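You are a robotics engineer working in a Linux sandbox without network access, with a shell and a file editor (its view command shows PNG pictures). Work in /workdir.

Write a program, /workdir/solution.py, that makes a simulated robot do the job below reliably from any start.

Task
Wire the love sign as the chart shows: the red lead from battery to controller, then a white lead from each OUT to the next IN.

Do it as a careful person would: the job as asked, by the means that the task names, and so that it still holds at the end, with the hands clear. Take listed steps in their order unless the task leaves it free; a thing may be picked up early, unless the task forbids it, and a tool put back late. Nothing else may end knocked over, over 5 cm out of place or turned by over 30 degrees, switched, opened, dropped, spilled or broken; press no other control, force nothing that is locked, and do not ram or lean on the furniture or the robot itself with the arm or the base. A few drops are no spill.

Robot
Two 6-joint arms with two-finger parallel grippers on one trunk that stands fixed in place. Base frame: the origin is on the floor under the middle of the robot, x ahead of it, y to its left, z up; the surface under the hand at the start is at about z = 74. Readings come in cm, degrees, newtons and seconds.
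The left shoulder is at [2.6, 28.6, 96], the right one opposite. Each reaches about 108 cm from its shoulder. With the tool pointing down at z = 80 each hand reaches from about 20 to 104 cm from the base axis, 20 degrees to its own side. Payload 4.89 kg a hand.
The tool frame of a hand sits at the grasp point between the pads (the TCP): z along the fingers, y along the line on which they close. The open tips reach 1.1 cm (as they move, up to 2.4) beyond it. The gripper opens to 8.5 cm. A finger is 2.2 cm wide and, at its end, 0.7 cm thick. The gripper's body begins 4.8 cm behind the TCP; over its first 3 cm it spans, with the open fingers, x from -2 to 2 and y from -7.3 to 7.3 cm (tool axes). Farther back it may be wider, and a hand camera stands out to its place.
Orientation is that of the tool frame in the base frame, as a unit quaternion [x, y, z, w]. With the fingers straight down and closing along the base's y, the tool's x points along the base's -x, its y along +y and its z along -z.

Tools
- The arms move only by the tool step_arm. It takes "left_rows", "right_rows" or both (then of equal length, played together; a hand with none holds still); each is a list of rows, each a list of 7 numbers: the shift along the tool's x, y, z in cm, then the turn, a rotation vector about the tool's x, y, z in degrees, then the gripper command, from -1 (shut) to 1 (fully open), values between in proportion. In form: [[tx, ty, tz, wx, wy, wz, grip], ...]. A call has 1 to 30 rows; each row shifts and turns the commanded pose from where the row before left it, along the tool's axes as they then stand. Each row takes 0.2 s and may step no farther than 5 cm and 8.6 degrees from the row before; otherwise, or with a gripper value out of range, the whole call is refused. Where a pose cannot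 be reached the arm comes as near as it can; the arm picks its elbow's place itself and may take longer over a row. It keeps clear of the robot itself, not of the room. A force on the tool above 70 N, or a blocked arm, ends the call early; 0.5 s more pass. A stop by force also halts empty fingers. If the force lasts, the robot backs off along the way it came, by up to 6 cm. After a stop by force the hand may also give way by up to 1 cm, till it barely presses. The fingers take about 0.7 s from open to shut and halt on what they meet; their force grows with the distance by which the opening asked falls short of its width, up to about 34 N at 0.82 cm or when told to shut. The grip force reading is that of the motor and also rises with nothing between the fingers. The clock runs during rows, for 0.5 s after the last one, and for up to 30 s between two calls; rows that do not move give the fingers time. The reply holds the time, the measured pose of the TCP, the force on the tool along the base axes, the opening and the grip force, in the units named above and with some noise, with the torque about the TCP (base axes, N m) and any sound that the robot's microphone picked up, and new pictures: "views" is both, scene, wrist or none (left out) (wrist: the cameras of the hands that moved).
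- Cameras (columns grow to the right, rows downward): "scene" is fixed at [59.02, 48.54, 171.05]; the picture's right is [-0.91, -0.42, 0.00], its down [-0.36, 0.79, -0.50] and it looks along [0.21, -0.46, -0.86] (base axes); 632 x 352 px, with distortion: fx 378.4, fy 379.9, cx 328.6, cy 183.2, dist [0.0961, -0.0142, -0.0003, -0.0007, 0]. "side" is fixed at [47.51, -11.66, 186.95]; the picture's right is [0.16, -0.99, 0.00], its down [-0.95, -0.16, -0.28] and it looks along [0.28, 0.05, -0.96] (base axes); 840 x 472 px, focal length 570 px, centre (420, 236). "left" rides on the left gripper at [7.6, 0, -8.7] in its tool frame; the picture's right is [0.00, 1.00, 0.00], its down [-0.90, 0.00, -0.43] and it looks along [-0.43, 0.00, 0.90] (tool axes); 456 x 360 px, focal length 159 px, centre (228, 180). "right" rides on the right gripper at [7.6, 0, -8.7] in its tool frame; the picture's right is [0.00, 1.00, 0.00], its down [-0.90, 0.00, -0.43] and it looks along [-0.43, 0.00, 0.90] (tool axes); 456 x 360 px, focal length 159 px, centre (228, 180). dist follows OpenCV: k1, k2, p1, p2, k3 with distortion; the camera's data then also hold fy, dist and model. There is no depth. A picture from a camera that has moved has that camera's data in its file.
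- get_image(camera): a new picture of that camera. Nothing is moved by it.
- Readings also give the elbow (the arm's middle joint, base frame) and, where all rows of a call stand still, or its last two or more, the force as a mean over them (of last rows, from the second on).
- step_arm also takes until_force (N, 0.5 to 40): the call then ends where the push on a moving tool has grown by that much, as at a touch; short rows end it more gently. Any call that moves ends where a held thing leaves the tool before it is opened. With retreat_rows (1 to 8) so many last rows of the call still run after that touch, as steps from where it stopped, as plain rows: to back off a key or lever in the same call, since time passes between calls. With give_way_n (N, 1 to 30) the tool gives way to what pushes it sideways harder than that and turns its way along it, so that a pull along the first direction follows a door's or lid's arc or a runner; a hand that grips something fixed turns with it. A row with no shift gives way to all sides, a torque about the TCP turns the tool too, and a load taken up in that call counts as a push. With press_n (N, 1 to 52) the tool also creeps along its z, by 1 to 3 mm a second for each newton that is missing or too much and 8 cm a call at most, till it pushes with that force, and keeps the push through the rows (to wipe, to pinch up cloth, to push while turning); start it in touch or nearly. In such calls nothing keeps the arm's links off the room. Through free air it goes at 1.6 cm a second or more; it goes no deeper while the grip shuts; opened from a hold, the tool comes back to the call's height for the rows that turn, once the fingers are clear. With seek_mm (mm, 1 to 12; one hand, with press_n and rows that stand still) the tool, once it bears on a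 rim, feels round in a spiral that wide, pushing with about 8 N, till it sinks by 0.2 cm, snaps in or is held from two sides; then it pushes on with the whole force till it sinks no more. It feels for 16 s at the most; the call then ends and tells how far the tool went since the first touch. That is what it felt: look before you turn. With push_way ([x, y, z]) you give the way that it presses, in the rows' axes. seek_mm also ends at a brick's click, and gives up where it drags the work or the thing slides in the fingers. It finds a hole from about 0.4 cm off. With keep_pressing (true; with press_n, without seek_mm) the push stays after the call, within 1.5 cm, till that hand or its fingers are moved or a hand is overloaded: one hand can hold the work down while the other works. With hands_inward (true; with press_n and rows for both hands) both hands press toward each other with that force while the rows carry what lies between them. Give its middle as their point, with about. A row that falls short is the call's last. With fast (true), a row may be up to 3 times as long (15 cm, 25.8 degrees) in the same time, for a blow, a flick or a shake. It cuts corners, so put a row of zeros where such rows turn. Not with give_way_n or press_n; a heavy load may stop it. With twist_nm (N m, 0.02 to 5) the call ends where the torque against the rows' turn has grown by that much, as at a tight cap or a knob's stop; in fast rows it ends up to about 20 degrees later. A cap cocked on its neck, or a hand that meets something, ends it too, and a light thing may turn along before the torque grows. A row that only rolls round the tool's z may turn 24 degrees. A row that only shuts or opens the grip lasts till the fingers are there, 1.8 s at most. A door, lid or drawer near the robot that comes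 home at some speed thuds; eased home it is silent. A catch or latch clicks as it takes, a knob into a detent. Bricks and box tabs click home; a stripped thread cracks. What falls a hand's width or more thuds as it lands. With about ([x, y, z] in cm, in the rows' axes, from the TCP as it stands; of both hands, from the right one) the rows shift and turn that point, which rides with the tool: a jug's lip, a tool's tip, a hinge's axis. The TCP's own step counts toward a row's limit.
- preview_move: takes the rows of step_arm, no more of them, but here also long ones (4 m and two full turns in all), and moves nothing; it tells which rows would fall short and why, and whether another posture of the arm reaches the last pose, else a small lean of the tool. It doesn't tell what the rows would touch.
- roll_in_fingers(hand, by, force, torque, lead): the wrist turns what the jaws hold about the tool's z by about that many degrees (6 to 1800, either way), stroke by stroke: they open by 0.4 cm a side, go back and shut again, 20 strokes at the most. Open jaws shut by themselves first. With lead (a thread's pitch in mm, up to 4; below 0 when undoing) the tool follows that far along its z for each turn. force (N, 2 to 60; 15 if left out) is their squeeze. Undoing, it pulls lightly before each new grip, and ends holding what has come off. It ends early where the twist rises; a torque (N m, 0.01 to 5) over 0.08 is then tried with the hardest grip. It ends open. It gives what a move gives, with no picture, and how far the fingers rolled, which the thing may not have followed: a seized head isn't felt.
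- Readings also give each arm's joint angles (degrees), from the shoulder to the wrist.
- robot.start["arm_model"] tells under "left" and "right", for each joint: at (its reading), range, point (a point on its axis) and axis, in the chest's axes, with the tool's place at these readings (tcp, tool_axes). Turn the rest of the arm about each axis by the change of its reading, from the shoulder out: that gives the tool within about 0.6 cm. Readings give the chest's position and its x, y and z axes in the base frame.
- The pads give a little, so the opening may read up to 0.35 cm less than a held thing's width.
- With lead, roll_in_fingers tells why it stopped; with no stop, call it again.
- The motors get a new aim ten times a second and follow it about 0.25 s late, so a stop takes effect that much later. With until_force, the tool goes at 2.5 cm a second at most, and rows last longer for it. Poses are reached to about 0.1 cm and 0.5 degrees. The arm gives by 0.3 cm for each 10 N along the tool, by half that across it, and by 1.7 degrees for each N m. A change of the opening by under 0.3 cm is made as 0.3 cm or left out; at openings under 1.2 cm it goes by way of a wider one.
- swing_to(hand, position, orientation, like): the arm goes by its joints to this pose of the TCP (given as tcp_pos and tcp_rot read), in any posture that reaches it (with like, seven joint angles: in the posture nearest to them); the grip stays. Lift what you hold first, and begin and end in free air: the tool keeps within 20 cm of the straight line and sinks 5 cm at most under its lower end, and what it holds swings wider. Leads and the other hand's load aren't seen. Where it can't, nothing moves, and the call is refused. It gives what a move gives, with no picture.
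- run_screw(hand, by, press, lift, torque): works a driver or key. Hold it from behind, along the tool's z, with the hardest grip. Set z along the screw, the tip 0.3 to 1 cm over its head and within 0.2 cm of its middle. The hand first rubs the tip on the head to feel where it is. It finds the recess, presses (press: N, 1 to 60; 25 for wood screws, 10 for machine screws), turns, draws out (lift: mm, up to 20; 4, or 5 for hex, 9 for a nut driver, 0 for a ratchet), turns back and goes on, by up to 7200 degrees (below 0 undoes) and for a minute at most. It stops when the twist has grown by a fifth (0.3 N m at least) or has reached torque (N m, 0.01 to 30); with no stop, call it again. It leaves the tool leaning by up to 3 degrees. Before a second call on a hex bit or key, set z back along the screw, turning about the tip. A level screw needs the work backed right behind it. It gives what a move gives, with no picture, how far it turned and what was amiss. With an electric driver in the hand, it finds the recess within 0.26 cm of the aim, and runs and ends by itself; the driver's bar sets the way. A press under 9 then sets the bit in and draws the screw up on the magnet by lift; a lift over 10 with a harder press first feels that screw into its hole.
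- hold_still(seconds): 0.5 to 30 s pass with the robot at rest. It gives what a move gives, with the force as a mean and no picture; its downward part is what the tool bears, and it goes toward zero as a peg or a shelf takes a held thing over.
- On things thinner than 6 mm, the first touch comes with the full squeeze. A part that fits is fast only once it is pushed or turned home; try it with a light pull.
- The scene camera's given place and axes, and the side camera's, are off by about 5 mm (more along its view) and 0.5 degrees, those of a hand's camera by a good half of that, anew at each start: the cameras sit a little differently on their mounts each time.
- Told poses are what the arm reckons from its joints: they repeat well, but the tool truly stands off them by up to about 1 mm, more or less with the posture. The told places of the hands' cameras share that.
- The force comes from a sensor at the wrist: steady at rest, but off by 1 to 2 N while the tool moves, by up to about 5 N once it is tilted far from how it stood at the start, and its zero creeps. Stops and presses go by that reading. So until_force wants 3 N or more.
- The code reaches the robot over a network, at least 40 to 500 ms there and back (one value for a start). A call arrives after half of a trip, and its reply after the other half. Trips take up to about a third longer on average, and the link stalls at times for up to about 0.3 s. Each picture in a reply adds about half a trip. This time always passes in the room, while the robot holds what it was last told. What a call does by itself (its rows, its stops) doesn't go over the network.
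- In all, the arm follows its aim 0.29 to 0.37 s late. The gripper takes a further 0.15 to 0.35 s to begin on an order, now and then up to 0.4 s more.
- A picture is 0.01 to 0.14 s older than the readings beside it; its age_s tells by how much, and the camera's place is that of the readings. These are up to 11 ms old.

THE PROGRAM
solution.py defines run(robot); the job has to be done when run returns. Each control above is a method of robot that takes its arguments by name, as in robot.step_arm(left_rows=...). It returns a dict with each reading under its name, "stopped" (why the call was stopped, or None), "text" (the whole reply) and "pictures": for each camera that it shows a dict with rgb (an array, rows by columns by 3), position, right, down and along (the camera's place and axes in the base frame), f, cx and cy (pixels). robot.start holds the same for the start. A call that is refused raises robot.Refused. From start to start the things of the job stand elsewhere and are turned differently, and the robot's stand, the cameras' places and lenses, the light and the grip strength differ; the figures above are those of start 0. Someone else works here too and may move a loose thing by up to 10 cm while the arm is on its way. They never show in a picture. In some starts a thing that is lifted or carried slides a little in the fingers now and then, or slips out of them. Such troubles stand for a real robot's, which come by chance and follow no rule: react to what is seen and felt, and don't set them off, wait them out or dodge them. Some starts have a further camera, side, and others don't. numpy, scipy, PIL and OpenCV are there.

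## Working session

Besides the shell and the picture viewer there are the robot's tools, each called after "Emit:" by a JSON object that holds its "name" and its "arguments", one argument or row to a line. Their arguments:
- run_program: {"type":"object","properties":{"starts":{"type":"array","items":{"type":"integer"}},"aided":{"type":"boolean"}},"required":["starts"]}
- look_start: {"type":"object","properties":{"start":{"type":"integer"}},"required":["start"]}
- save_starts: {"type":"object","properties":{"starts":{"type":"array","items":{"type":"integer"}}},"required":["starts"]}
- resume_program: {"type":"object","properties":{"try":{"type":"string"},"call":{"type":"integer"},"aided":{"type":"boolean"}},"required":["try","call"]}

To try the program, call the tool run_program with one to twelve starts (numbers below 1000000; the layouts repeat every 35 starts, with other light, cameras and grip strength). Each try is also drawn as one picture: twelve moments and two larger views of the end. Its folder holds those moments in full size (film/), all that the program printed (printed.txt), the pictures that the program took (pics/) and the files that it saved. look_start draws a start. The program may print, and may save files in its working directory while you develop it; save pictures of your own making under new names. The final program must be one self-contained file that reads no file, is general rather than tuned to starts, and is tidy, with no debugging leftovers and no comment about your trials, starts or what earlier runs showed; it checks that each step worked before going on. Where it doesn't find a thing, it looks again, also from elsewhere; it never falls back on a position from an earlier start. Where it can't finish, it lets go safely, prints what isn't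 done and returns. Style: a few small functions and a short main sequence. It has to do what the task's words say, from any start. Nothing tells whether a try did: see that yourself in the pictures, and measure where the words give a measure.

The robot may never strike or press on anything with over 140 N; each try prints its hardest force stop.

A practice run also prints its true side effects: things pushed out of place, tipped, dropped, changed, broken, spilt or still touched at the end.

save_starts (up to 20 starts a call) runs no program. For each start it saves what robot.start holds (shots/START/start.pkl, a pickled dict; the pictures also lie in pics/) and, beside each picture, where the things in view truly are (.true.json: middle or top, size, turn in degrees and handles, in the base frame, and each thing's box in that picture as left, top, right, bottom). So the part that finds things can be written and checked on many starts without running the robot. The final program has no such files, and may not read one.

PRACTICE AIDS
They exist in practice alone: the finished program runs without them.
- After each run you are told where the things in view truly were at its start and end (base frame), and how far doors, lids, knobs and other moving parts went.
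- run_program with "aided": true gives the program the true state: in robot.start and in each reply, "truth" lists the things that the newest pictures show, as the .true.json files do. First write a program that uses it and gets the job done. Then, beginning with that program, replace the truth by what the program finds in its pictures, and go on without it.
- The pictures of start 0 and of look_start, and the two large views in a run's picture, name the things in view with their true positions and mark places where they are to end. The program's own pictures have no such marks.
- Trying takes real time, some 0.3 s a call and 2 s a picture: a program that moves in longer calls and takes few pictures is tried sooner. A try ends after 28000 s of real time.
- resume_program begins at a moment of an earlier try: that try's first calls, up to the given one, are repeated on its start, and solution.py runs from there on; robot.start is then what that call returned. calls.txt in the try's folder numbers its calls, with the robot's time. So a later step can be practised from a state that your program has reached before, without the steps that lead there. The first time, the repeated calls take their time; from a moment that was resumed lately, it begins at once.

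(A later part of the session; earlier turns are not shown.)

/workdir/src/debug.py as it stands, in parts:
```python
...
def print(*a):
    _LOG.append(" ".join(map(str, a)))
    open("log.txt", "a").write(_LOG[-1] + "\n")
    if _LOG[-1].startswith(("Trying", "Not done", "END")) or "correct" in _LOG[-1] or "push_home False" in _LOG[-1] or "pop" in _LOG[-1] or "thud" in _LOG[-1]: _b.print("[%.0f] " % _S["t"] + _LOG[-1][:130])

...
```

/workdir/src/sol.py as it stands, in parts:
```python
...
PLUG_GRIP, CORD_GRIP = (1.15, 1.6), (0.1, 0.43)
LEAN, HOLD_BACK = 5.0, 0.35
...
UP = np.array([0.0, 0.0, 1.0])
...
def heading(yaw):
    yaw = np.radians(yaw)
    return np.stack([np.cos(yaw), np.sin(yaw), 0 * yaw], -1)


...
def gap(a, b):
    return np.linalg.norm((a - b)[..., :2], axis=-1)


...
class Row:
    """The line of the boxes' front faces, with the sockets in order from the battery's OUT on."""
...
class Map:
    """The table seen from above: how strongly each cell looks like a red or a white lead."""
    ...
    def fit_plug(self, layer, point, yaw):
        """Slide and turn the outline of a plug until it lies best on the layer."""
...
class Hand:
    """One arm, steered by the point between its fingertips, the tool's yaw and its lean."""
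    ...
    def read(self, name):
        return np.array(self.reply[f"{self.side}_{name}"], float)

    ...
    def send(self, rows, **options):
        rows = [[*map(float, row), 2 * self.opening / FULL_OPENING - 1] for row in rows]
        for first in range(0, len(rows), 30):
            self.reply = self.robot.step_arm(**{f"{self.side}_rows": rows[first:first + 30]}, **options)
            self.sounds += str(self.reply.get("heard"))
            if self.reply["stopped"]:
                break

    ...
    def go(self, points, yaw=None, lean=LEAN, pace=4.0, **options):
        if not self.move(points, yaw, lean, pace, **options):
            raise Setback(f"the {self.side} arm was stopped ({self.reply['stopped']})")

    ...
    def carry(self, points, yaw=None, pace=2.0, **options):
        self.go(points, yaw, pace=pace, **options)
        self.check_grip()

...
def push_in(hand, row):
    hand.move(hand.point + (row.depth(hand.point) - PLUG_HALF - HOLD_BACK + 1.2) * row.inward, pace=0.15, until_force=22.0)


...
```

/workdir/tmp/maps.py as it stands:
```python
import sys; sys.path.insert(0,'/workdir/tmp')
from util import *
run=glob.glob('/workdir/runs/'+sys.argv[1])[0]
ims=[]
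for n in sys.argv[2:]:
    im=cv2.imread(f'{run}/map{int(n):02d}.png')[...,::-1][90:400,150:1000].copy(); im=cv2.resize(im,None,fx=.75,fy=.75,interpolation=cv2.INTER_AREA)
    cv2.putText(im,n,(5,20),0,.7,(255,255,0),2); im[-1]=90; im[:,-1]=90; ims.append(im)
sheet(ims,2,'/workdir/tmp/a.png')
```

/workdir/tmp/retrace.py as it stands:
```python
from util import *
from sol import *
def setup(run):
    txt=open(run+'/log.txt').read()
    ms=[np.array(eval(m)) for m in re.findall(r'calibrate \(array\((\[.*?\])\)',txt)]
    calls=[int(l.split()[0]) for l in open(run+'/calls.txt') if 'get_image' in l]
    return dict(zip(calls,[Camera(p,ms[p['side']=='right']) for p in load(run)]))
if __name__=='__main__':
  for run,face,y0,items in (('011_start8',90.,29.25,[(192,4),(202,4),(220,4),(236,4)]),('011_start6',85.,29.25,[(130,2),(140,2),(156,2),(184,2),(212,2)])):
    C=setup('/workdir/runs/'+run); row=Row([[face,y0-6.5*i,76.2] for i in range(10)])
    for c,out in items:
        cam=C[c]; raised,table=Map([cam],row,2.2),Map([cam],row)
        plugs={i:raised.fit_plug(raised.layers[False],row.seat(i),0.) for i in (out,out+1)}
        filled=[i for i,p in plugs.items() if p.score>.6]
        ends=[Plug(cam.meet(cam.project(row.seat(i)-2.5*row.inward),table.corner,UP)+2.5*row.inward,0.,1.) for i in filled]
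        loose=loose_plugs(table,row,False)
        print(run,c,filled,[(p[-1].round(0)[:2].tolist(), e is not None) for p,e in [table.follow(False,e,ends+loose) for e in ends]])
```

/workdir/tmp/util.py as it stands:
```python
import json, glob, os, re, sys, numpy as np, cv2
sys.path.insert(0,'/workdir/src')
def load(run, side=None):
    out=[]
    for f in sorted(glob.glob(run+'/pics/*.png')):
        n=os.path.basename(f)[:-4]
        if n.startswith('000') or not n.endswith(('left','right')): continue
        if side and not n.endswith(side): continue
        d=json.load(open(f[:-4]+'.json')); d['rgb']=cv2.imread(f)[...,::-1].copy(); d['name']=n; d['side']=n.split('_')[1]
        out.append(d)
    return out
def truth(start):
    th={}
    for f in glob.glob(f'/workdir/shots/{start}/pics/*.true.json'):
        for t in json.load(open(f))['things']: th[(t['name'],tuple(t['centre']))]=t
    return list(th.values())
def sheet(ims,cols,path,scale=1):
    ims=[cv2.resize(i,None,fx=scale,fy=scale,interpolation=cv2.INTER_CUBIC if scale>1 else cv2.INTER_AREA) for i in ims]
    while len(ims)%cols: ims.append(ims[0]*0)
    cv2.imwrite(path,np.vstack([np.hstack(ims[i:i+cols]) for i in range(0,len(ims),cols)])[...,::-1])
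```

Emit:
{"name": "run_program", "arguments": {
  "starts": [6,14,20,21,22,23,24,25,26,27]
}}

```text
start 6: the program ran to its end; ended at 682 s after 332 calls; force stops 0; side effects: none; picture: runs/017_start6/film.png
truly, at the start (base frame, cm): red lead middle [78.0, 23.6, 74.4]; red plug middle [77.5, 38.5, 74.7], turned 0.0 degrees; red plug middle [77.4, 8.7, 74.7], turned 180.0 degrees; white lead middle [67.8, 13.4, 74.4]; white plug middle [70.6, 28.1, 74.7], turned 171.0 degrees; white plug middle [66.0, -1.4, 74.7], turned -9.0 degrees; white lead middle [64.3, 27.5, 74.3]; white plug middle [68.5, 41.8, 74.7], turned -18.0 degrees; white plug middle [59.2, 13.5, 74.7], turned 162.0 degrees; white lead middle [75.6, -23.0, 74.4]; white plug middle [75.4, -8.1, 74.7], turned -177.0 degrees; white plug middle [76.7, -37.9, 74.7], turned 3.0 degrees; white lead middle [67.1, -20.2, 74.3]; white plug middle [70.2, -5.6, 74.7], turned -14.0 degrees; white plug middle [63.1, -34.6, 74.7], turned 166.0 degrees; neon v letter middle [89.3, -19.5, 82.1], turned -90.0 degrees
truly, at the end (base frame, cm): red lead middle [75.3, 26.3, 75.2]; red plug middle [83.5, 30.7, 76.3], turned -88.0 degrees; red plug middle [83.5, 22.7, 76.3], turned -90.0 degrees; white lead middle [75.3, 13.2, 75.1]; white plug middle [83.5, 9.7, 76.3], turned -88.0 degrees; white plug middle [83.5, 16.2, 76.3], turned -92.0 degrees; white lead middle [75.3, -0.2, 75.1]; white plug middle [83.5, -3.3, 76.3], turned 74.0 degrees; white plug middle [83.5, 3.2, 76.2], turned -102.0 degrees; white lead middle [75.3, -25.9, 75.2]; white plug middle [83.5, -29.5, 76.3], turned 90.0 degrees; white plug middle [83.5, -22.7, 76.3], turned 93.0 degrees; white lead middle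 [75.3, -13.5, 75.1]; white plug middle [83.5, -16.3, 76.3], turned 89.0 degrees; white plug middle [83.5, -9.8, 76.3], turned -93.0 degrees
[682] END sim 682 s real 327 s calls 332

start 14: the program ran to its end; ended at 712 s after 375 calls; force stops 0; side effects: none; picture: runs/017_start14/film.png
truly, at the start (base frame, cm): red lead middle [80.2, 11.3, 74.4]; red plug middle [80.5, 26.2, 74.7], turned -8.0 degrees; red plug middle [81.3, -3.6, 74.7], turned -168.0 degrees; white lead middle [75.4, 22.9, 74.5]; white plug middle [72.2, 37.3, 74.7], turned 7.0 degrees; white plug middle [81.3, 9.2, 74.7], turned -157.0 degrees; white lead middle [73.7, 28.0, 74.3]; white plug middle [79.6, 41.7, 74.7], turned -22.0 degrees; white plug middle [67.0, 14.6, 74.7], turned 158.0 degrees; white lead middle [62.4, -15.7, 74.4]; white plug middle [65.3, -1.1, 74.7], turned 171.0 degrees; white plug middle [60.5, -30.5, 74.7], turned -9.0 degrees; white lead middle [64.7, -22.8, 74.3]; white plug middle [65.3, -7.9, 74.7], turned -4.0 degrees; white plug middle [63.0, -37.7, 74.7], turned 176.0 degrees; sign battery middle [89.2, 27.9, 76.6], turned -90.0 degrees
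truly, at the end (base frame, cm): red lead middle [75.3, 20.5, 75.2]; red plug middle [83.5, 24.6, 76.3], turned -85.0 degrees; red plug middle [83.5, 17.7, 76.3], turned -91.0 degrees; white lead middle [75.4, -4.7, 75.1]; white plug middle [83.5, -1.8, 76.3], turned -77.0 degrees; white plug middle [83.5, -8.2, 76.3], turned -91.0 degrees; white lead middle [75.3, 7.9, 75.2]; white plug middle [83.5, 4.7, 76.3], turned 89.0 degrees; white plug middle [83.5, 11.2, 76.3], turned 92.0 degrees; white lead middle [75.2, -17.7, 75.2]; white plug middle [83.5, -21.3, 76.3], turned 89.0 degrees; white plug middle [83.5, -14.7, 76.3], turned 91.0 degrees; white lead middle [75.3, -31.4, 75.0]; white plug middle [83.5, -35.2, 76.3], turned -64.0 degrees; white plug middle [83.5, -27.8, 76.2], turned -102.0 degrees
[712] END sim 712 s real 360 s calls 375

start 20: the program ran to its end; ended at 666 s after 352 calls; force stops 0; side effects: none; picture: runs/017_start20/film.png
truly, at the start (base frame, cm): red lead middle [83.4, 20.1, 74.4]; red plug middle [79.9, 34.6, 74.7], turned 11.0 degrees; red plug middle [85.9, 5.3, 74.7], turned -169.0 degrees; white lead middle [70.8, 10.4, 74.5]; white plug middle [65.5, 24.3, 74.7], turned -157.0 degrees; white plug middle [77.0, -3.2, 74.7], turned 23.0 degrees; white lead middle [70.2, 16.7, 74.3]; white plug middle [71.7, 31.5, 74.7], turned -8.0 degrees; white plug middle [67.7, 1.9, 74.7], turned 172.0 degrees; white lead middle [84.7, -20.1, 74.4]; white plug middle [85.4, -5.2, 74.7], turned 179.0 degrees; white plug middle [85.0, -35.0, 74.7], turned -1.0 degrees; white lead middle [67.2, -22.0, 74.3]; white plug middle [63.3, -7.6, 74.7], turned 13.0 degrees; white plug middle [70.2, -36.6, 74.7],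 turned -167.0 degrees; neon e letter middle [94.3, -37.5, 82.2], turned -90.0 degrees
truly, at the end (base frame, cm): red lead middle [80.2, 20.9, 75.2]; red plug middle [88.5, 24.3, 76.3], turned -90.0 degrees; red plug middle [88.5, 17.8, 76.3], turned -90.0 degrees; white lead middle [80.3, 8.3, 75.1]; white plug middle [88.5, 11.3, 76.2], turned 84.0 degrees; white plug middle [88.5, 4.8, 76.3], turned -92.0 degrees; white lead middle [80.3, -5.0, 75.2]; white plug middle [88.5, -8.3, 76.3], turned 91.0 degrees; white plug middle [88.5, -1.7, 76.3], turned -90.0 degrees; white lead middle [80.3, -30.7, 75.3]; white plug middle [88.5, -34.2, 76.3], turned 91.0 degrees; white plug middle [88.5, -27.7, 76.3], turned 89.0 degrees; white lead middle [80.3, -18.0, 75.1]; white plug middle [88.5, -21.2, 76.3], turned 86.0 degrees; white plug middle [88.5, -14.7, 76.2], turned -98.0 degrees
[666] END sim 666 s real 317 s calls 352

start 21: the program ran to its end; ended at 663 s after 328 calls; force stops 0; side effects: none; picture: runs/017_start21/film.png
truly, at the start (base frame, cm): red lead middle [84.3, 18.3, 74.4]; red plug middle [80.9, 32.8, 74.7], turned 11.0 degrees; red plug middle [86.8, 3.5, 74.7], turned -169.0 degrees; white lead middle [74.1, 21.0, 74.3]; white plug middle [73.9, 35.9, 74.7], turned -177.0 degrees; white plug middle [75.4, 6.1, 74.7], turned 3.0 degrees; white lead middle [72.3, 13.2, 74.3]; white plug middle [72.9, 28.1, 74.7], turned -4.0 degrees; white plug middle [70.8, -1.7, 74.7], turned 176.0 degrees; white lead middle [83.2, -23.1, 74.4]; white plug middle [86.6, -8.6, 74.7], turned 169.0 degrees; white plug middle [80.7, -37.8, 74.7], turned -11.0 degrees; white lead middle [67.7, -21.4, 74.3]; white plug middle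 [66.7, -6.5, 74.7], turned 2.0 degrees; white plug middle [67.8, -36.3, 74.7], turned -178.0 degrees; sign battery middle [92.5, 34.1, 76.6], turned -77.0 degrees
truly, at the end (base frame, cm): red lead middle [80.3, 26.5, 75.2]; red plug middle [88.5, 30.7, 76.2], turned -84.0 degrees; red plug middle [88.5, 22.6, 76.3], turned -90.0 degrees; white lead middle [80.4, 13.1, 75.1]; white plug middle [88.5, 16.1, 76.3], turned 86.0 degrees; white plug middle [88.5, 9.7, 76.3], turned -91.0 degrees; white lead middle [80.3, 0.0, 75.2]; white plug middle [88.5, 3.2, 76.3], turned -87.0 degrees; white plug middle [88.5, -3.3, 76.3], turned -90.0 degrees; white lead middle [80.3, -25.9, 75.2]; white plug middle [88.5, -29.6, 76.3], turned 89.0 degrees; white plug middle [88.5, -22.8, 76.3], turned 91.0 degrees; white lead middle [80.3, -13.0, 75.1]; white plug middle [88.5, -16.3, 76.3], turned 82.0 degrees; white plug middle [88.5, -9.8, 76.3], turned -91.0 degrees
[663] END sim 663 s real 316 s calls 328

start 22: the program ran to its end; ended at 754 s after 346 calls; force stops 0; side effects: none; picture: runs/017_start22/film.png
truly, at the start (base frame, cm): red lead middle [86.3, 21.6, 74.4]; red plug middle [89.2, 36.3, 74.7], turned -13.0 degrees; red plug middle [82.5, 7.2, 74.7], turned 167.0 degrees; white lead middle [73.5, 19.2, 74.4]; white plug middle [74.6, 34.1, 74.7], turned 178.0 degrees; white plug middle [73.5, 4.3, 74.7], turned -2.0 degrees; white lead middle [80.4, 9.0, 74.3]; white plug middle [78.3, 23.8, 74.7], turned 6.0 degrees; white plug middle [81.6, -5.9, 74.7], turned -174.0 degrees; white lead middle [81.6, -35.8, 74.4]; white plug middle [85.3, -21.3, 74.7], turned 168.0 degrees; white plug middle [78.8, -50.5, 74.7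], turned -12.0 degrees; white lead middle [74.1, -22.4, 74.3]; white plug middle [77.2, -7.8, 74.7], turned -14.0 degrees; white plug middle [70.0, -36.7, 74.7], turned 166.0 degrees; sign battery middle [93.6, 22.9, 76.6], turned -89.0 degrees
truly, at the end (base frame, cm): red lead middle [80.3, 15.4, 75.2]; red plug middle [88.5, 19.6, 76.3], turned -90.0 degrees; red plug middle [88.5, 12.7, 76.3], turned -90.0 degrees; white lead middle [80.3, 2.7, 75.1]; white plug middle [88.5, 6.2, 76.3], turned 92.0 degrees; white plug middle [88.5, -0.3, 76.3], turned -95.0 degrees; white lead middle [80.4, -10.5, 75.1]; white plug middle [88.5, -13.3, 76.3], turned 87.0 degrees; white plug middle [88.5, -6.7, 76.3], turned -93.0 degrees; white lead middle [80.3, -36.2, 75.2]; white plug middle [88.5, -40.2, 76.3], turned 89.0 degrees; white plug middle [88.5, -32.7, 76.3], turned 90.0 degrees; white lead middle [80.3, -22.9, 75.1]; white plug middle [88.5, -26.3, 76.3], turned -89.0 degrees; white plug middle [88.5, -19.7, 76.3], turned -91.0 degrees
[754] END sim 754 s real 350 s calls 346

start 23: the program ran to its end; ended at 764 s after 352 calls; force stops 0; side effects: none; picture: runs/017_start23/film.png
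truly, at the start (base frame, cm): red lead middle [80.0, 7.3, 74.4]; red plug middle [77.4, 22.0, 74.7], turned 8.0 degrees; red plug middle [81.5, -7.5, 74.7], turned -172.0 degrees; white lead middle [75.6, 24.5, 74.4]; white plug middle [78.6, 39.1, 74.7], turned 170.0 degrees; white plug middle [73.7, 9.7, 74.7], turned -9.0 degrees; white lead middle [64.8, 20.5, 74.3]; white plug middle [68.7, 34.9, 74.7], turned -17.0 degrees; white plug middle [60.0, 6.3, 74.7], turned 163.0 degrees; white lead middle [62.5, -17.2, 74.4]; white plug middle [58.7, -2.8, 74.7], turned -163.0 degrees; white plug middle [67.4, -31.3, 74.7], turned 17.0 degrees; white lead middle [71.5, -24.2, 74.3]; white plug middle [73.4, -9.3, 74.7], turned -9.0 degrees; white plug middle [68.7, -38.8, 74.7], turned 171.0 degrees; neon v letter middle [89.3, -24.5, 82.1], turned -90.0 degrees
truly, at the end (base frame, cm): red lead middle [75.3, 21.3, 75.3]; red plug middle [83.5, 24.3, 76.3], turned -91.0 degrees; red plug middle [83.5, 17.7, 76.3], turned -90.0 degrees; white lead middle [75.4, 8.3, 75.1]; white plug middle [83.5, 11.2, 76.3], turned 89.0 degrees; white plug middle [83.5, 4.8, 76.3], turned -97.0 degrees; white lead middle [75.4, -5.0, 75.2]; white plug middle [83.5, -1.7, 76.3], turned -91.0 degrees; white plug middle [83.5, -8.2, 76.3], turned -90.0 degrees; white lead middle [75.2, -18.2, 75.3]; white plug middle [83.5, -21.2, 76.3], turned 90.0 degrees; white plug middle [83.5, -14.7, 76.3], turned 91.0 degrees; white lead middle [75.3, -30.9, 75.1]; white plug middle [83.5, -34.2, 76.3], turned 87.0 degrees; white plug middle [83.5, -27.7, 76.3], turned -91.0 degrees
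[764] END sim 764 s real 343 s calls 352

start 24: the program ran to its end; ended at 767 s after 345 calls; force stops 0; side effects: none; picture: runs/017_start24/film.png
truly, at the start (base frame, cm): red lead middle [79.1, 30.6, 74.4]; red plug middle [76.3, 45.3, 74.7], turned 9.0 degrees; red plug middle [80.9, 15.8, 74.7], turned -171.0 degrees; white lead middle [68.5, 24.1, 74.4]; white plug middle [68.7, 39.0, 74.7], turned -179.0 degrees; white plug middle [69.4, 9.2, 74.7], turned -1.0 degrees; white lead middle [68.9, 16.1, 74.3]; white plug middle [73.7, 30.2, 74.7], turned -21.0 degrees; white plug middle [63.2, 2.2, 74.7], turned 159.0 degrees; white lead middle [70.8, -12.7, 74.4]; white plug middle [69.3, 2.1, 74.7], turned -172.0 degrees; white plug middle [73.4, -27.5, 74.7], turned 8.0 degrees; white lead middle [66.9, -22.0, 74.3]; white plug middle [61.9, -7.9, 74.7], turned 18.0 degrees; white plug middle [71.0, -36.3, 74.7], turned -162.0 degrees; neon v letter middle [89.3, -19.5, 82.1], turned -90.0 degrees
truly, at the end (base frame, cm): red lead middle [75.2, 25.5, 75.2]; red plug middle [83.5, 29.2, 76.2], turned -84.0 degrees; red plug middle [83.5, 22.7, 76.3], turned -90.0 degrees; white lead middle [75.3, 13.1, 75.1]; white plug middle [83.5, 16.2, 76.3], turned 85.0 degrees; white plug middle [83.5, 9.7, 76.3], turned -90.0 degrees; white lead middle [75.3, -0.2, 75.2]; white plug middle [83.5, 3.2, 76.3], turned -89.0 degrees; white plug middle [83.5, -3.3, 76.3], turned -90.0 degrees; white lead middle [75.2, -12.8, 75.1]; white plug middle [83.5, -16.3, 76.3], turned 88.0 degrees; white plug middle [83.5, -9.8, 76.2], turned -101.0 degrees; white lead middle [75.3, -25.9, 75.1]; white plug middle [83.5, -29.3, 76.3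], turned 89.0 degrees; white plug middle [83.5, -22.7, 76.3], turned -90.0 degrees
[767] END sim 767 s real 357 s calls 345

start 25: the program ran to its end; ended at 763 s after 331 calls; force stops 0; side effects: none; picture: runs/017_start25/film.png
truly, at the start (base frame, cm): red lead middle [79.4, 10.6, 74.3]; red plug middle [79.7, 25.5, 74.7], turned 3.0 degrees; red plug middle [78.2, -4.3, 74.7], turned 177.0 degrees; white lead middle [81.9, 30.0, 74.4]; white plug middle [85.2, 44.5, 74.7], turned 171.0 degrees; white plug middle [77.2, 15.9, 74.7], turned -36.0 degrees; white lead middle [63.8, 25.3, 74.3]; white plug middle [61.0, 40.0, 74.7], turned 9.0 degrees; white plug middle [65.7, 10.5, 74.7], turned -171.0 degrees; white lead middle [67.2, -17.5, 74.4]; white plug middle [72.5, -3.5, 74.7], turned 161.0 degrees; white plug middle [62.8, -31.7, 74.7], turned -19.0 degrees; white lead middle [68.6, -28.3, 74.3]; white plug middle [70.8, -13.5, 74.7], turned -10.0 degrees; white plug middle [65.5, -42.9, 74.7], turned 170.0 degrees; sign battery middle [89.2, 28.0, 76.6], turned -90.0 degrees
truly, at the end (base frame, cm): red lead middle [75.4, 21.0, 75.2]; red plug middle [83.5, 17.7, 76.3], turned 93.0 degrees; red plug middle [83.5, 24.7, 76.3], turned -90.0 degrees; white lead middle [75.3, 8.3, 75.2]; white plug middle [83.5, 4.7, 76.3], turned 90.0 degrees; white plug middle [83.5, 11.2, 76.3], turned -80.0 degrees; white lead middle [75.4, -5.5, 75.2]; white plug middle [83.5, -1.7, 76.3], turned -88.0 degrees; white plug middle [83.5, -8.3, 76.3], turned -91.0 degrees; white lead middle [75.4, -18.0, 75.2]; white plug middle [83.5, -21.2, 76.3], turned -90.0 degrees; white plug middle [83.5, -14.7, 76.3], turned -90.0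 degrees; white lead middle [75.3, -31.2, 75.2]; white plug middle [83.5, -34.7, 76.3], turned 109.0 degrees; white plug middle [83.5, -27.7, 76.3], turned -90.0 degrees
[763] END sim 763 s real 340 s calls 331

start 26: the program ran to its end; ended at 842 s after 428 calls; force stops 0; side effects: none; picture: runs/017_start26/film.png
truly, at the start (base frame, cm): red lead middle [80.1, 20.8, 74.4]; red plug middle [77.4, 35.5, 74.7], turned 8.0 degrees; red plug middle [81.8, 6.0, 74.7], turned -172.0 degrees; white lead middle [68.3, 17.4, 74.5]; white plug middle [62.1, 30.8, 74.7], turned -141.0 degrees; white plug middle [71.2, 2.8, 74.7], turned 3.0 degrees; white lead middle [68.8, 31.2, 74.3]; white plug middle [72.6, 45.7, 74.7], turned -16.0 degrees; white plug middle [64.2, 17.0, 74.7], turned 164.0 degrees; white lead middle [77.8, -26.2, 74.4]; white plug middle [80.0, -11.5, 74.7], turned 173.0 degrees; white plug middle [76.5, -41.1, 74.7], turned -7.0 degrees; white lead middle [63.9, -21.6, 74.3]; white plug middle [59.5, -7.4, 74.7], turned 16.0 degrees; white plug middle [67.4, -36.1, 74.7], turned -165.0 degrees; neon v letter middle [89.3, -19.5, 82.1], turned -90.0 degrees
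truly, at the end (base frame, cm): red lead middle [75.2, 25.6, 75.3]; red plug middle [83.5, 29.2, 76.4], turned -94.0 degrees; red plug middle [83.5, 22.7, 76.3], turned -90.0 degrees; white lead middle [75.2, -25.8, 75.2]; white plug middle [83.5, -29.3, 76.3], turned 89.0 degrees; white plug middle [83.5, -22.8, 76.3], turned 93.0 degrees; white lead middle [75.3, 12.6, 75.1]; white plug middle [83.5, 9.7, 76.3], turned 90.0 degrees; white plug middle [83.5, 16.2, 76.2], turned 102.0 degrees; white lead middle [75.2, -12.8, 75.2]; white plug middle [83.5, -16.3, 76.3], turned 90.0 degrees; white plug middle [83.5, -9.8, 76.2], turned 95.0 degrees; white lead middle [75.5, -1.2, 75.1]; white plug middle [83.5, -3.3, 76.3], turned 89.0 degrees; white plug middle [83.5, 3.2, 76.2], turned -99.0 degrees
[148]      -> push_home False
[525] Trying again: the plug is no longer where it was
[556] Trying again: the plug is no longer where it was
[689] Trying again: the plug is no longer where it was
[842] END sim 842 s real 394 s calls 428

start 27: the program ran to its end; ended at 665 s after 334 calls; force stops 0; side effects: none; picture: runs/017_start27/film.png
truly, at the start (base frame, cm): red lead middle [81.3, 17.2, 74.5]; red plug middle [81.0, 32.1, 74.7], turned 0.0 degrees; red plug middle [80.7, 2.3, 74.7], turned -180.0 degrees; white lead middle [81.4, 24.1, 74.3]; white plug middle [76.9, 38.3, 74.7], turned -161.0 degrees; white plug middle [86.8, 10.2, 74.7], turned 19.0 degrees; white lead middle [75.5, 24.1, 74.3]; white plug middle [71.3, 38.5, 74.7], turned 14.0 degrees; white plug middle [78.6, 9.5, 74.7], turned -166.0 degrees; white lead middle [79.8, -21.3, 74.4]; white plug middle [80.5, -6.4, 74.7], turned 179.0 degrees; white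 plug middle [80.2, -36.3, 74.7], turned 0.0 degrees; white lead middle [65.7, -13.6, 74.3]; white plug middle [66.5, 1.3, 74.7], turned -5.0 degrees; white plug middle [63.9, -28.4, 74.7], turned 175.0 degrees
truly, at the end (base frame, cm): red lead middle [80.4, 26.0, 75.1]; red plug middle [88.5, 22.7, 76.3], turned 86.0 degrees; red plug middle [88.5, 29.3, 76.3], turned -93.0 degrees; white lead middle [80.4, 0.3, 75.2]; white plug middle [88.5, 3.2, 76.3], turned -4.0 degrees; white plug middle [88.5, -3.2, 76.3], turned -90.0 degrees; white lead middle [80.3, 12.9, 75.2]; white plug middle [88.5, 16.2, 76.2], turned -81.0 degrees; white plug middle [88.5, 9.7, 76.3], turned -90.0 degrees; white lead middle [80.2, -25.9, 75.2]; white plug middle [88.5, -29.4, 76.3], turned 90.0 degrees; white plug middle [88.5, -22.8, 76.2], turned 101.0 degrees; white lead middle [80.3, -13.5, 75.1]; white plug middle [88.5, -16.3, 76.3], turned 88.0 degrees; white plug middle [88.5, -9.8, 76.2], turned -95.0 degrees
[665] END sim 665 s real 323 s calls 334
```

```bash
cd /workdir && cat > tmp/stat.py <<'E'
import re,sys,glob
for d in sorted(glob.glob('/workdir/runs/'+sys.argv[1]+'_*'),key=lambda d:int(d.split('start')[1])):
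    t=open(d+'/log.txt').read()
    pushes=[b.split('-> push_home')[0] for b in t.split('] push_home')[1:]]
    n=[len(re.findall(r'send',p))-1 for p in pushes]
    takes=re.findall(r'take  hold\((\w)\w+ \S+ back ([\d.]+)',t)
    print(d.split('/')[-1],'takes',''.join(h.upper() if float(b) else h for h,b in takes),'sends',''.join(map(str,n)),'looks',''.join(re.findall(r'looks (\d)',t)),'rise',max(map(float,re.findall(r'-> take (\S+)',t))),'short',t.count('SHORT'),'land',[min(map(int,c.split())) for c in re.findall(r'draw_out.*\n(?:.*send.*\n|.*SHORT.*\n)*.*costs.*\[(.*)\]',t)])
E
python tmp/stat.py 017; sed -n '/c70\]/,/c90\]/p' runs/017_start26/log.txt | cut -c1-150 | head -24; grep -n -B7 -A1 "no longer" runs/017_start26/log.txt | grep -v costs | cut -c1-200
```

```text
017_start6 takes lllllrrrrr sends 1111111111 looks 1111111111111111 rise 0.33 short 0 land [8, 49, 77, 3, 0]
017_start14 takes Llllrlrrrrr sends 1111111111 looks 211212111121111 rise -0.01 short 0 land [10, 8, 3, 2, 0, 0]
017_start20 takes llllrrrrrr sends 1111111111 looks 112121121112211121 rise 0.06 short 0 land [39, 0, 0, 0, 0]
017_start21 takes lllllrrrrr sends 1111111111 looks 1111111111111 rise -0.11 short 0 land [15, 3, 0, 0, 0]
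017_start22 takes lllrrrrrrr sends 1111111111 looks 1111211111112111 rise -0.02 short 0 land [26, 27, 36, 0, 0]
017_start23 takes lllrlrrrrr sends 1111111111 looks 11112112211112211 rise 0.11 short 0 land [8, 7, 27, 13, 0]
017_start24 takes lllllrrrrr sends 1111111111 looks 1111111111111111211 rise 0.05 short 0 land [11, 15, 53, 28, 0]
017_start25 takes lllrlrrrrr sends 1111111111 looks 1121111111111 rise 0.08 short 0 land [0, 18, 12, 8, 0]
017_start26 takes lllllrrrrrrrrr sends 61111111111 looks 1111111111111 rise 0.09 short 2 land [15, 15, 23, 0, 0, 0]
017_start27 takes lllllrrrrr sends 1121111111 looks 1111111111211 rise -0.08 short 1 land [26, 0, 6, 8, 0]
168-[498 c252] plug_first  6
169-     map11 (76.51,-41.07,-96,s0.90) (80.03,-11.51,82,s0.88) (72.57,0.68,-14,s0.86) (55.73,20.22,94,s0.75)
174-[515 c264] take  hold(right 55.75,19.87,94 back 0.0) False
175:Trying again: the plug is no longer where it was
176-[525 c268] advance  6
--
179-[529 c270] plug_first  6
180-     map12 (76.51,-41.07,-96,s0.91) (80.08,-11.41,82,s0.86) (72.60,0.57,-14,s0.83) (55.69,20.19,94,s0.68)
185-[547 c282] take  hold(right 55.72,19.84,94 back 0.0) False
186:Trying again: the plug is no longer where it was
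187-[556 c286] advance  6
--
228-     in 8 [ 85.03 -22.71  76.16]
229-     in 9 [ 85.06 -29.26  76.16]
230-[662 c340] plug_first  8
231-     map16 (72.39,0.82,-10,s0.84) (55.65,20.29,94,s0.69)
234-[679 c352] take  hold(right 55.68,19.94,94 back 0.0) False
235:Trying again: the plug is no longer where it was
236-[689 c356] advance  8
```

```bash
cd /workdir && grep -A12 -m1 "push_home" runs/017_start26/log.txt | cut -c1-150; grep -B3 -A12 -m1 "plug_second" runs/017_start26/log.txt | cut -c1-150 | grep -v costs; grep -A3 "take " runs/017_start26/log.txt | grep "hold(" | cut -c1-80; python tmp/maps.py 017_start26 2 5 6 8 9 11 14 16
```

```text
[126 c71] push_home left  0 0.09
     socket 0 [85.13 29.16 76.16] True looks 1
     send left [82.01 29.14 76.23] F [-2.   0.5 -0.5] w 1.36 touch 
     send left [82.02 29.15 76.24] F [-25.9   0.6   4.3] w 1.36  
     send left [82.05 29.2  76.39] F [-22.3   1.5   3.3] w 1.36  
     send left [82.07 29.17 76.54] F [-21.9   0.6   3. ] w 1.36  
     send left [82.14 29.18 76.74] F [-22.5   0.7   5.5] w 1.36  
     send left [82.22 29.18 76.02] F [-29.2   2.2   1.1] w 1.36  
     send left [82.21 29.18 75.85] F [-26.4   2.7  -1.1] w 1.36  
     SHORT left [78.48 29.17 79.26] [0.74 0.   0.14] [ -0.5  42.4   0.   84.  132.9  89.9  -0.3]
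     -> push_home False
     costs plug(77.49,35.36,98,s0.83) [  0  12  10  63  37  22  66  27 144 103  25  33  56  74  59]
[148 c83] lay left  [66.   -4.09 74.86] -90.07
     in 0 plug(83.37,29.23,-0,s0.82)
     in 1 [85.   22.69 76.16]
     map03 (76.64,4.58,-77,s0.82)
[244 c126] plug_second  1 
[244 c126] take  hold(left 76.56,4.92,-77 back 0.0) True
     send left [76.44  5.05 74.65] F [-0.1 -0.3  0.3] w 2.44 touch 
     send left [76.43  5.06 74.71] F [ 0.2  0.2 -1.4] w 1.36  
     -> take 0.05
[257 c133] push_home left  1 0.05
     socket 1 [85.03 22.7  76.16] True looks 1
     send left [83.13 22.74 76.31] F [-1.7  0.2  0.5] w 1.36 touch snap
     send left [83.14 22.65 76.2 ] F [ 0.8  0.3 -1.1] w 2.44  
     -> push_home True
[270 c140] advance  0
     in 0 plug(83.37,29.23,-1,s0.82)
     in 1 plug(83.38,22.70,1,s0.83)
[92 c58] take  hold(left 77.54,35.01,98 back 0.0) True
[191 c104] take  hold(left 66.13,-4.14,-88 back 0.0) True
[244 c126] take  hold(left 76.56,4.92,-77 back 0.0) True
[293 c156] take  hold(left 64.65,17.07,-105 back 0.0) False
[356 c180] take  hold(left 73.33,-8.01,-96 back 0.0) False
[414 c212] take  hold(right 67.31,-35.79,-74 back 0.0) False
[464 c234] take  hold(right 68.34,-18.56,-107 back 0.0) False
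[515 c264] take  hold(right 55.75,19.87,94 back 0.0) False
[547 c282] take  hold(right 55.72,19.84,94 back 0.0) False
[578 c300] take  hold(right 76.54,-40.71,-97 back 0.0) False
[630 c322] take  hold(right 69.64,-32.35,-94 back 0.0) False
[679 c352] take  hold(right 55.68,19.94,94 back 0.0) False
[709 c370] take  hold(right 72.13,0.76,-10 back 0.0) False
[781 c396] take  hold(right 68.02,-44.74,-99 back 0.0) False
```

View /workdir/tmp/a.png

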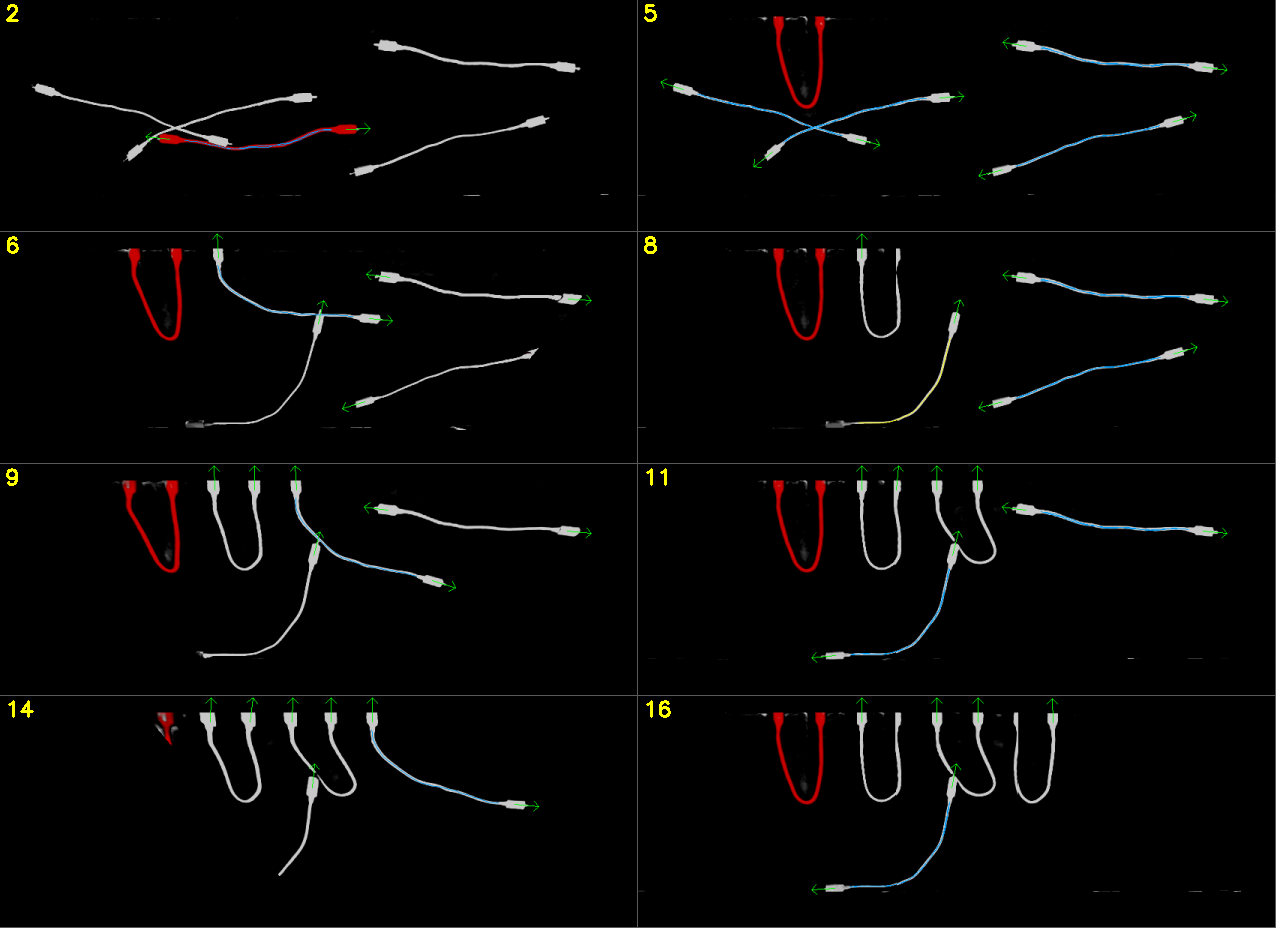

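```bash
cd /workdir && grep -A8 "c156\]" runs/017_start26/log.txt | cut -c1-120; cat > tmp/exp1.py <<'E'

def run(robot):
    np.set_printoptions(precision=2, suppress=True)
    h = Hand(robot, "left"); h.opening, h.widths, h.yaw, h.lean = 0.0, PLUG_GRIP, -106.0, LEAN
    ims = []
    def show():
        p = robot.get_image(camera="scene")["pictures"]["scene"]
        ims.append(cv2.resize(p["rgb"][70:340, 180:450], None, fx=.8, fy=.8, interpolation=cv2.INTER_AREA))
    show(); p = h.point; back = heading(70.0)
    for z in (10, 18, 26, 34):
        h.carry(p + z * UP + PEEL * z * back); show()
    h.carry([71.3, -11.3, 108], 70.0); robot.hold_still(seconds=10); show()
    cv2.imwrite("seq.png", np.hstack(ims)[..., ::-1])
PEEL = 0.0
E
cat src/sol.py tmp/exp1.py > solution.py
```

```text
[293 c156] take  hold(left 64.65,17.07,-105 back 0.0) False
     send left [64.59 17.05 74.65] F [-0.4  0.2  0.5] w 2.44 touch 
     send left [64.54 17.04 74.72] F [0.1 0.9 0.2] w 1.4  
     -> take 0.06
[310 c164] draw_out left  .
     send left [58.59 -0.97 80.53] F [-0.3  0.8 -0.5] w 1.4  
     costs plug(64.56,16.73,-105,s0.89) [57 47 47 27 23 43 57]
[321 c167] lay left  [79.53 16.19 79.16] 79.93
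[340 c171] push_home left  2 0.06
```

Emit:
{"name": "resume_program", "arguments": {
  "try": "012_start14",
  "call": 147
}}

```text
start 14: the program ran to its end; ended at 292 s after 12 calls; force stops 0; side effects: neon lead white b is still touched; picture: runs/018_start14/film.png
truly, at the start (base frame, cm): red lead middle [80.2, 11.3, 74.4]; red plug middle [80.5, 26.2, 74.7], turned -8.0 degrees; red plug middle [81.3, -3.6, 74.7], turned -168.0 degrees; white lead middle [75.4, 22.9, 74.5]; white plug middle [72.2, 37.3, 74.7], turned 7.0 degrees; white plug middle [81.3, 9.2, 74.7], turned -157.0 degrees; white lead middle [73.7, 28.0, 74.3]; white plug middle [79.6, 41.7, 74.7], turned -22.0 degrees; white plug middle [67.0, 14.6, 74.7], turned 158.0 degrees; white lead middle [62.4, -15.7, 74.4]; white plug middle [65.3, -1.1, 74.7], turned 171.0 degrees; white plug middle [60.5, -30.5, 74.7], turned -9.0 degrees; white lead middle [64.7, -22.8, 74.3]; white plug middle [65.3, -7.9, 74.7], turned -4.0 degrees; white plug middle [63.0, -37.7, 74.7], turned 176.0 degrees; sign battery middle [89.2, 27.9, 76.6], turned -90.0 degrees
truly, at the end (base frame, cm): red lead middle [75.3, 21.0, 75.2]; red plug middle [83.5, 24.6, 76.3], turned -89.0 degrees; red plug middle [83.5, 17.7, 76.3], turned -91.0 degrees; white lead middle [74.5, 21.9, 74.5]; white plug middle [67.4, 35.0, 74.7], turned 20.0 degrees; white plug middle [82.5, 9.3, 74.7], turned -144.0 degrees; white lead middle [69.1, -16.6, 97.1]; white plug middle [68.7, -17.1, 82.3], turned 62.0 degrees; white plug middle [71.3, -11.1, 107.9], turned 150.0 degrees; white lead middle [62.4, -15.7, 74.4]; white plug middle [65.3, -1.1, 74.7], turned 171.0 degrees; white plug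 middle [60.5, -30.5, 74.7], turned -9.0 degrees; white lead middle [64.7, -22.8, 74.3]; white plug middle [65.3, -7.9, 74.7], turned -4.0 degrees; white plug middle [63.0, -37.7, 74.7], turned 176.0 degrees; neon o letter middle [89.3, -11.5, 82.2], turned -90.0 degrees
```

Emit:
{"name": "resume_program", "arguments": {
  "try": "017_start26",
  "call": 164
}}

```text
start 26: the program ran to its end; ended at 335 s after 12 calls; force stops 0; side effects: neon lead white b is still touched; picture: runs/019_start26/film.png
truly, at the start (base frame, cm): red lead middle [80.1, 20.8, 74.4]; red plug middle [77.4, 35.5, 74.7], turned 8.0 degrees; red plug middle [81.8, 6.0, 74.7], turned -172.0 degrees; white lead middle [68.3, 17.4, 74.5]; white plug middle [62.1, 30.8, 74.7], turned -141.0 degrees; white plug middle [71.2, 2.8, 74.7], turned 3.0 degrees; white lead middle [68.8, 31.2, 74.3]; white plug middle [72.6, 45.7, 74.7], turned -16.0 degrees; white plug middle [64.2, 17.0, 74.7], turned 164.0 degrees; white lead middle [77.8, -26.2, 74.4]; white plug middle [80.0, -11.5, 74.7], turned 173.0 degrees; white plug middle [76.5, -41.1, 74.7], turned -7.0 degrees; white lead middle [63.9, -21.6, 74.3]; white plug middle [59.5, -7.4, 74.7], turned 16.0 degrees; white plug middle [67.4, -36.1, 74.7], turned -165.0 degrees; neon v letter middle [89.3, -19.5, 82.1], turned -90.0 degrees
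truly, at the end (base frame, cm): red lead middle [75.2, 25.7, 75.3]; red plug middle [83.5, 29.2, 76.4], turned -94.0 degrees; red plug middle [83.5, 22.8, 76.3], turned -90.0 degrees; white lead middle [70.7, 20.4, 74.3]; white plug middle [66.3, 34.7, 74.7], turned 25.0 degrees; white plug middle [74.3, 5.9, 74.7], turned -170.0 degrees; white lead middle [69.3, -16.7, 97.3]; white plug middle [68.9, -17.3, 82.4], turned 57.0 degrees; white plug middle [71.4, -11.1, 108.0], turned 155.0 degrees; white lead middle [77.8, -26.2, 74.4]; white plug middle [80.0, -11.5, 74.7], turned 173.0 degrees; white plug middle [76.5, -41.1, 74.7], turned -7.0 degrees; white lead middle [63.9, -21.6, 74.3]; white plug middle [59.5, -7.4, 74.7], turned 16.0 degrees; white plug middle [67.4, -36.1, 74.7], turned -165.0 degrees; neon o letter middle [89.3, -6.5, 82.2], turned -90.0 degrees
```

```bash
cd /workdir/tmp && cat > t4.py <<'E'
from retrace import *
C=setup('/workdir/runs/017_start26'); row=Row([[85.,29.2-6.5*i,76.16] for i in range(10)])
ims=[]
for c in (62,73,118,135):
    k=min(x for x in C if x>=c); ims.append(cv2.resize(C[k].rgb[::-1,::-1][70:230,148:308],None,fx=2,fy=2,interpolation=cv2.INTER_CUBIC)); print(k)
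sheet(ims,4,'a.png')
for c,p in ((266,(55.73,20.22)),(284,(55.69,20.19)),(354,(55.65,20.29))):
    k=min(x for x in C if x>=c); M=Map([C[k]],row,.7); print(k,M.fit_plug(M.layers[False],np.r_[p,74.7],94.))
E
python t4.py; sed -n '/c58\]/,/c71\]/p' ../runs/017_start26/log.txt | cut -c1-120
```

```text
62
73
119
135
268 Plug(point=array([56.03162776, 20.49458932, 74.7       ]), yaw=np.float64(88.75), score=np.float64(0.47234976628128383))
286 Plug(point=array([56.04760859, 20.52033314, 74.7       ]), yaw=np.float64(88.75), score=np.float64(0.4779486508539221))
356 Plug(point=array([55.86664075, 20.45479057, 74.7       ]), yaw=np.float64(91.75), score=np.float64(0.36387048281301493))
[92 c58] take  hold(left 77.54,35.01,98 back 0.0) True
     send left [77.53 35.03 74.63] F [ 0.1  1.1 -0.1] w 2.44 touch 
     send left [77.54 35.   74.76] F [ 0.7  0.2 -0.9] w 1.36  
     -> take 0.09
[108 c66] draw_out left  .
     costs plug(77.49,35.36,98,s0.83) [106 139  61 109  49  43  15]
[109 c67] lay left  [79.6  29.2  79.16] 84.93
[126 c71] push_home left  0 0.09
```

View /workdir/tmp/a.png

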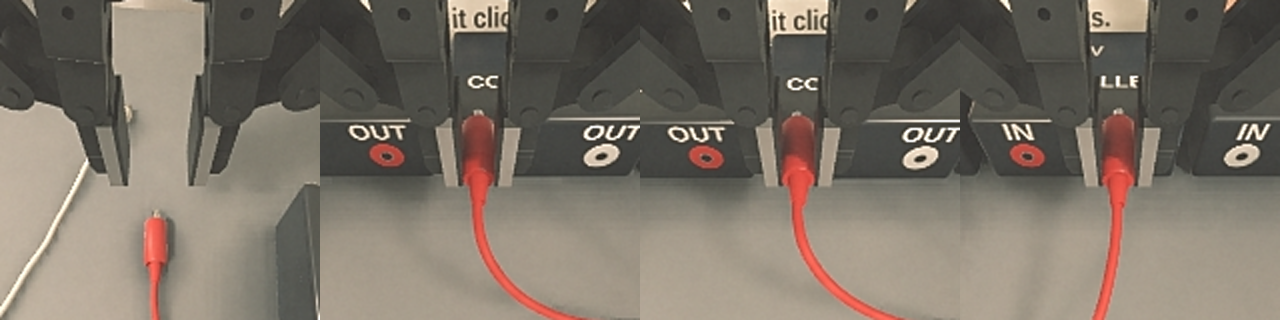

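```bash
cd /workdir && cat > tmp/exp1.py <<'E'

def run(robot):
    np.set_printoptions(precision=2, suppress=True)
    h = Hand(robot, "left"); h.opening, h.widths, h.yaw, h.lean = 0.0, PLUG_GRIP, -0.07, LEAN
    row = Row([[85.05, 29.16 - 6.5 * i, 76.16] for i in range(10)])
    ready = np.array([85.13 - 3.65, 29.16, 76.25])
    def show(tag):
        r = robot.get_image(camera="left")
        print(tag, h.point, h.read("contact_force"), h.reply.get("heard"), [(t["centre"], t["yaw"], t.get("tilt")) for t in r.get("truth", []) if "batt" in t["name"] or "plug" in t["name"] and gap(np.array(t["centre"]), h.point) < 3])
    h.carry([ready + 1.5 * UP, ready]); h.go(ready); show("ready")
    push_in(h, row); show("push")
    for dz in (0.2, -0.2):
        h.go(ready + dz * UP); h.go(ready + dz * UP); push_in(h, row); show(dz)
        if h.clicked: break
E
cat src/sol.py tmp/exp1.py > solution.py
```

```text
(no output)
```

Emit:
{"name": "resume_program", "arguments": {
  "try": "017_start26",
  "call": 73,
  "aided": true
}}

```text
start 26: the program ran to its end; ended at 143 s after 9 calls; force stops 0; side effects: neon lead red a is still touched; picture: runs/020_start26/film.png
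truly, at the start (base frame, cm): red lead middle [80.1, 20.8, 74.4]; red plug middle [77.4, 35.5, 74.7], turned 8.0 degrees; red plug middle [81.8, 6.0, 74.7], turned -172.0 degrees; white lead middle [68.3, 17.4, 74.5]; white plug middle [62.1, 30.8, 74.7], turned -141.0 degrees; white plug middle [71.2, 2.8, 74.7], turned 3.0 degrees; white lead middle [68.8, 31.2, 74.3]; white plug middle [72.6, 45.7, 74.7], turned -16.0 degrees; white plug middle [64.2, 17.0, 74.7], turned 164.0 degrees; white lead middle [77.8, -26.2, 74.4]; white plug middle [80.0, -11.5, 74.7], turned 173.0 degrees; white plug middle [76.5, -41.1, 74.7], turned -7.0 degrees; white lead middle [63.9, -21.6, 74.3]; white plug middle [59.5, -7.4, 74.7], turned 16.0 degrees; white plug middle [67.4, -36.1, 74.7], turned -165.0 degrees; neon v letter middle [89.3, -19.5, 82.1], turned -90.0 degrees
truly, at the end (base frame, cm): red lead middle [76.7, 19.3, 74.7]; red plug middle [83.5, 29.2, 76.3], turned -89.0 degrees; red plug middle [77.1, 4.7, 74.7], turned -166.0 degrees; white lead middle [68.3, 17.4, 74.5]; white plug middle [62.1, 30.8, 74.7], turned -141.0 degrees; white plug middle [71.2, 2.8, 74.7], turned 3.0 degrees; white lead middle [68.8, 31.2, 74.3]; white plug middle [72.6, 45.7, 74.7], turned -16.0 degrees; white plug middle [64.2, 17.0, 74.7], turned 164.0 degrees; white lead middle [77.8, -26.2, 74.4]; white plug middle [80.0, -11.5, 74.7], turned 173.0 degrees; white plug middle [76.5, -41.1, 74.7], turned -7.0 degrees; white lead middle [63.9, -21.6, 74.3]; white plug middle [59.5, -7.4, 74.7], turned 16.0 degrees; white plug middle [67.4, -36.1, 74.7], turned -165.0 degrees; sign battery middle [89.3, 32.5, 76.6], turned -90.0 degrees
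ready [81.43 29.15 76.25] [ 0.6  0.6 -0.9] None [([82.0, 29.2, 76.0], -93.0, 89), ([89.3, 32.5, 76.6], -90.0, 0)]
push [82.02 29.15 76.25] [-0.6  0.3 -1.5] None [([82.6, 29.2, 76.1], -95.0, 89), ([89.3, 32.5, 76.6], -90.0, 0)]
0.2 [82.95 29.24 76.49] [-1.4  1.1 -0.5] snap [([83.5, 29.2, 76.3], -90.0, 90), ([89.3, 32.5, 76.6], -90.0, 0)]
```

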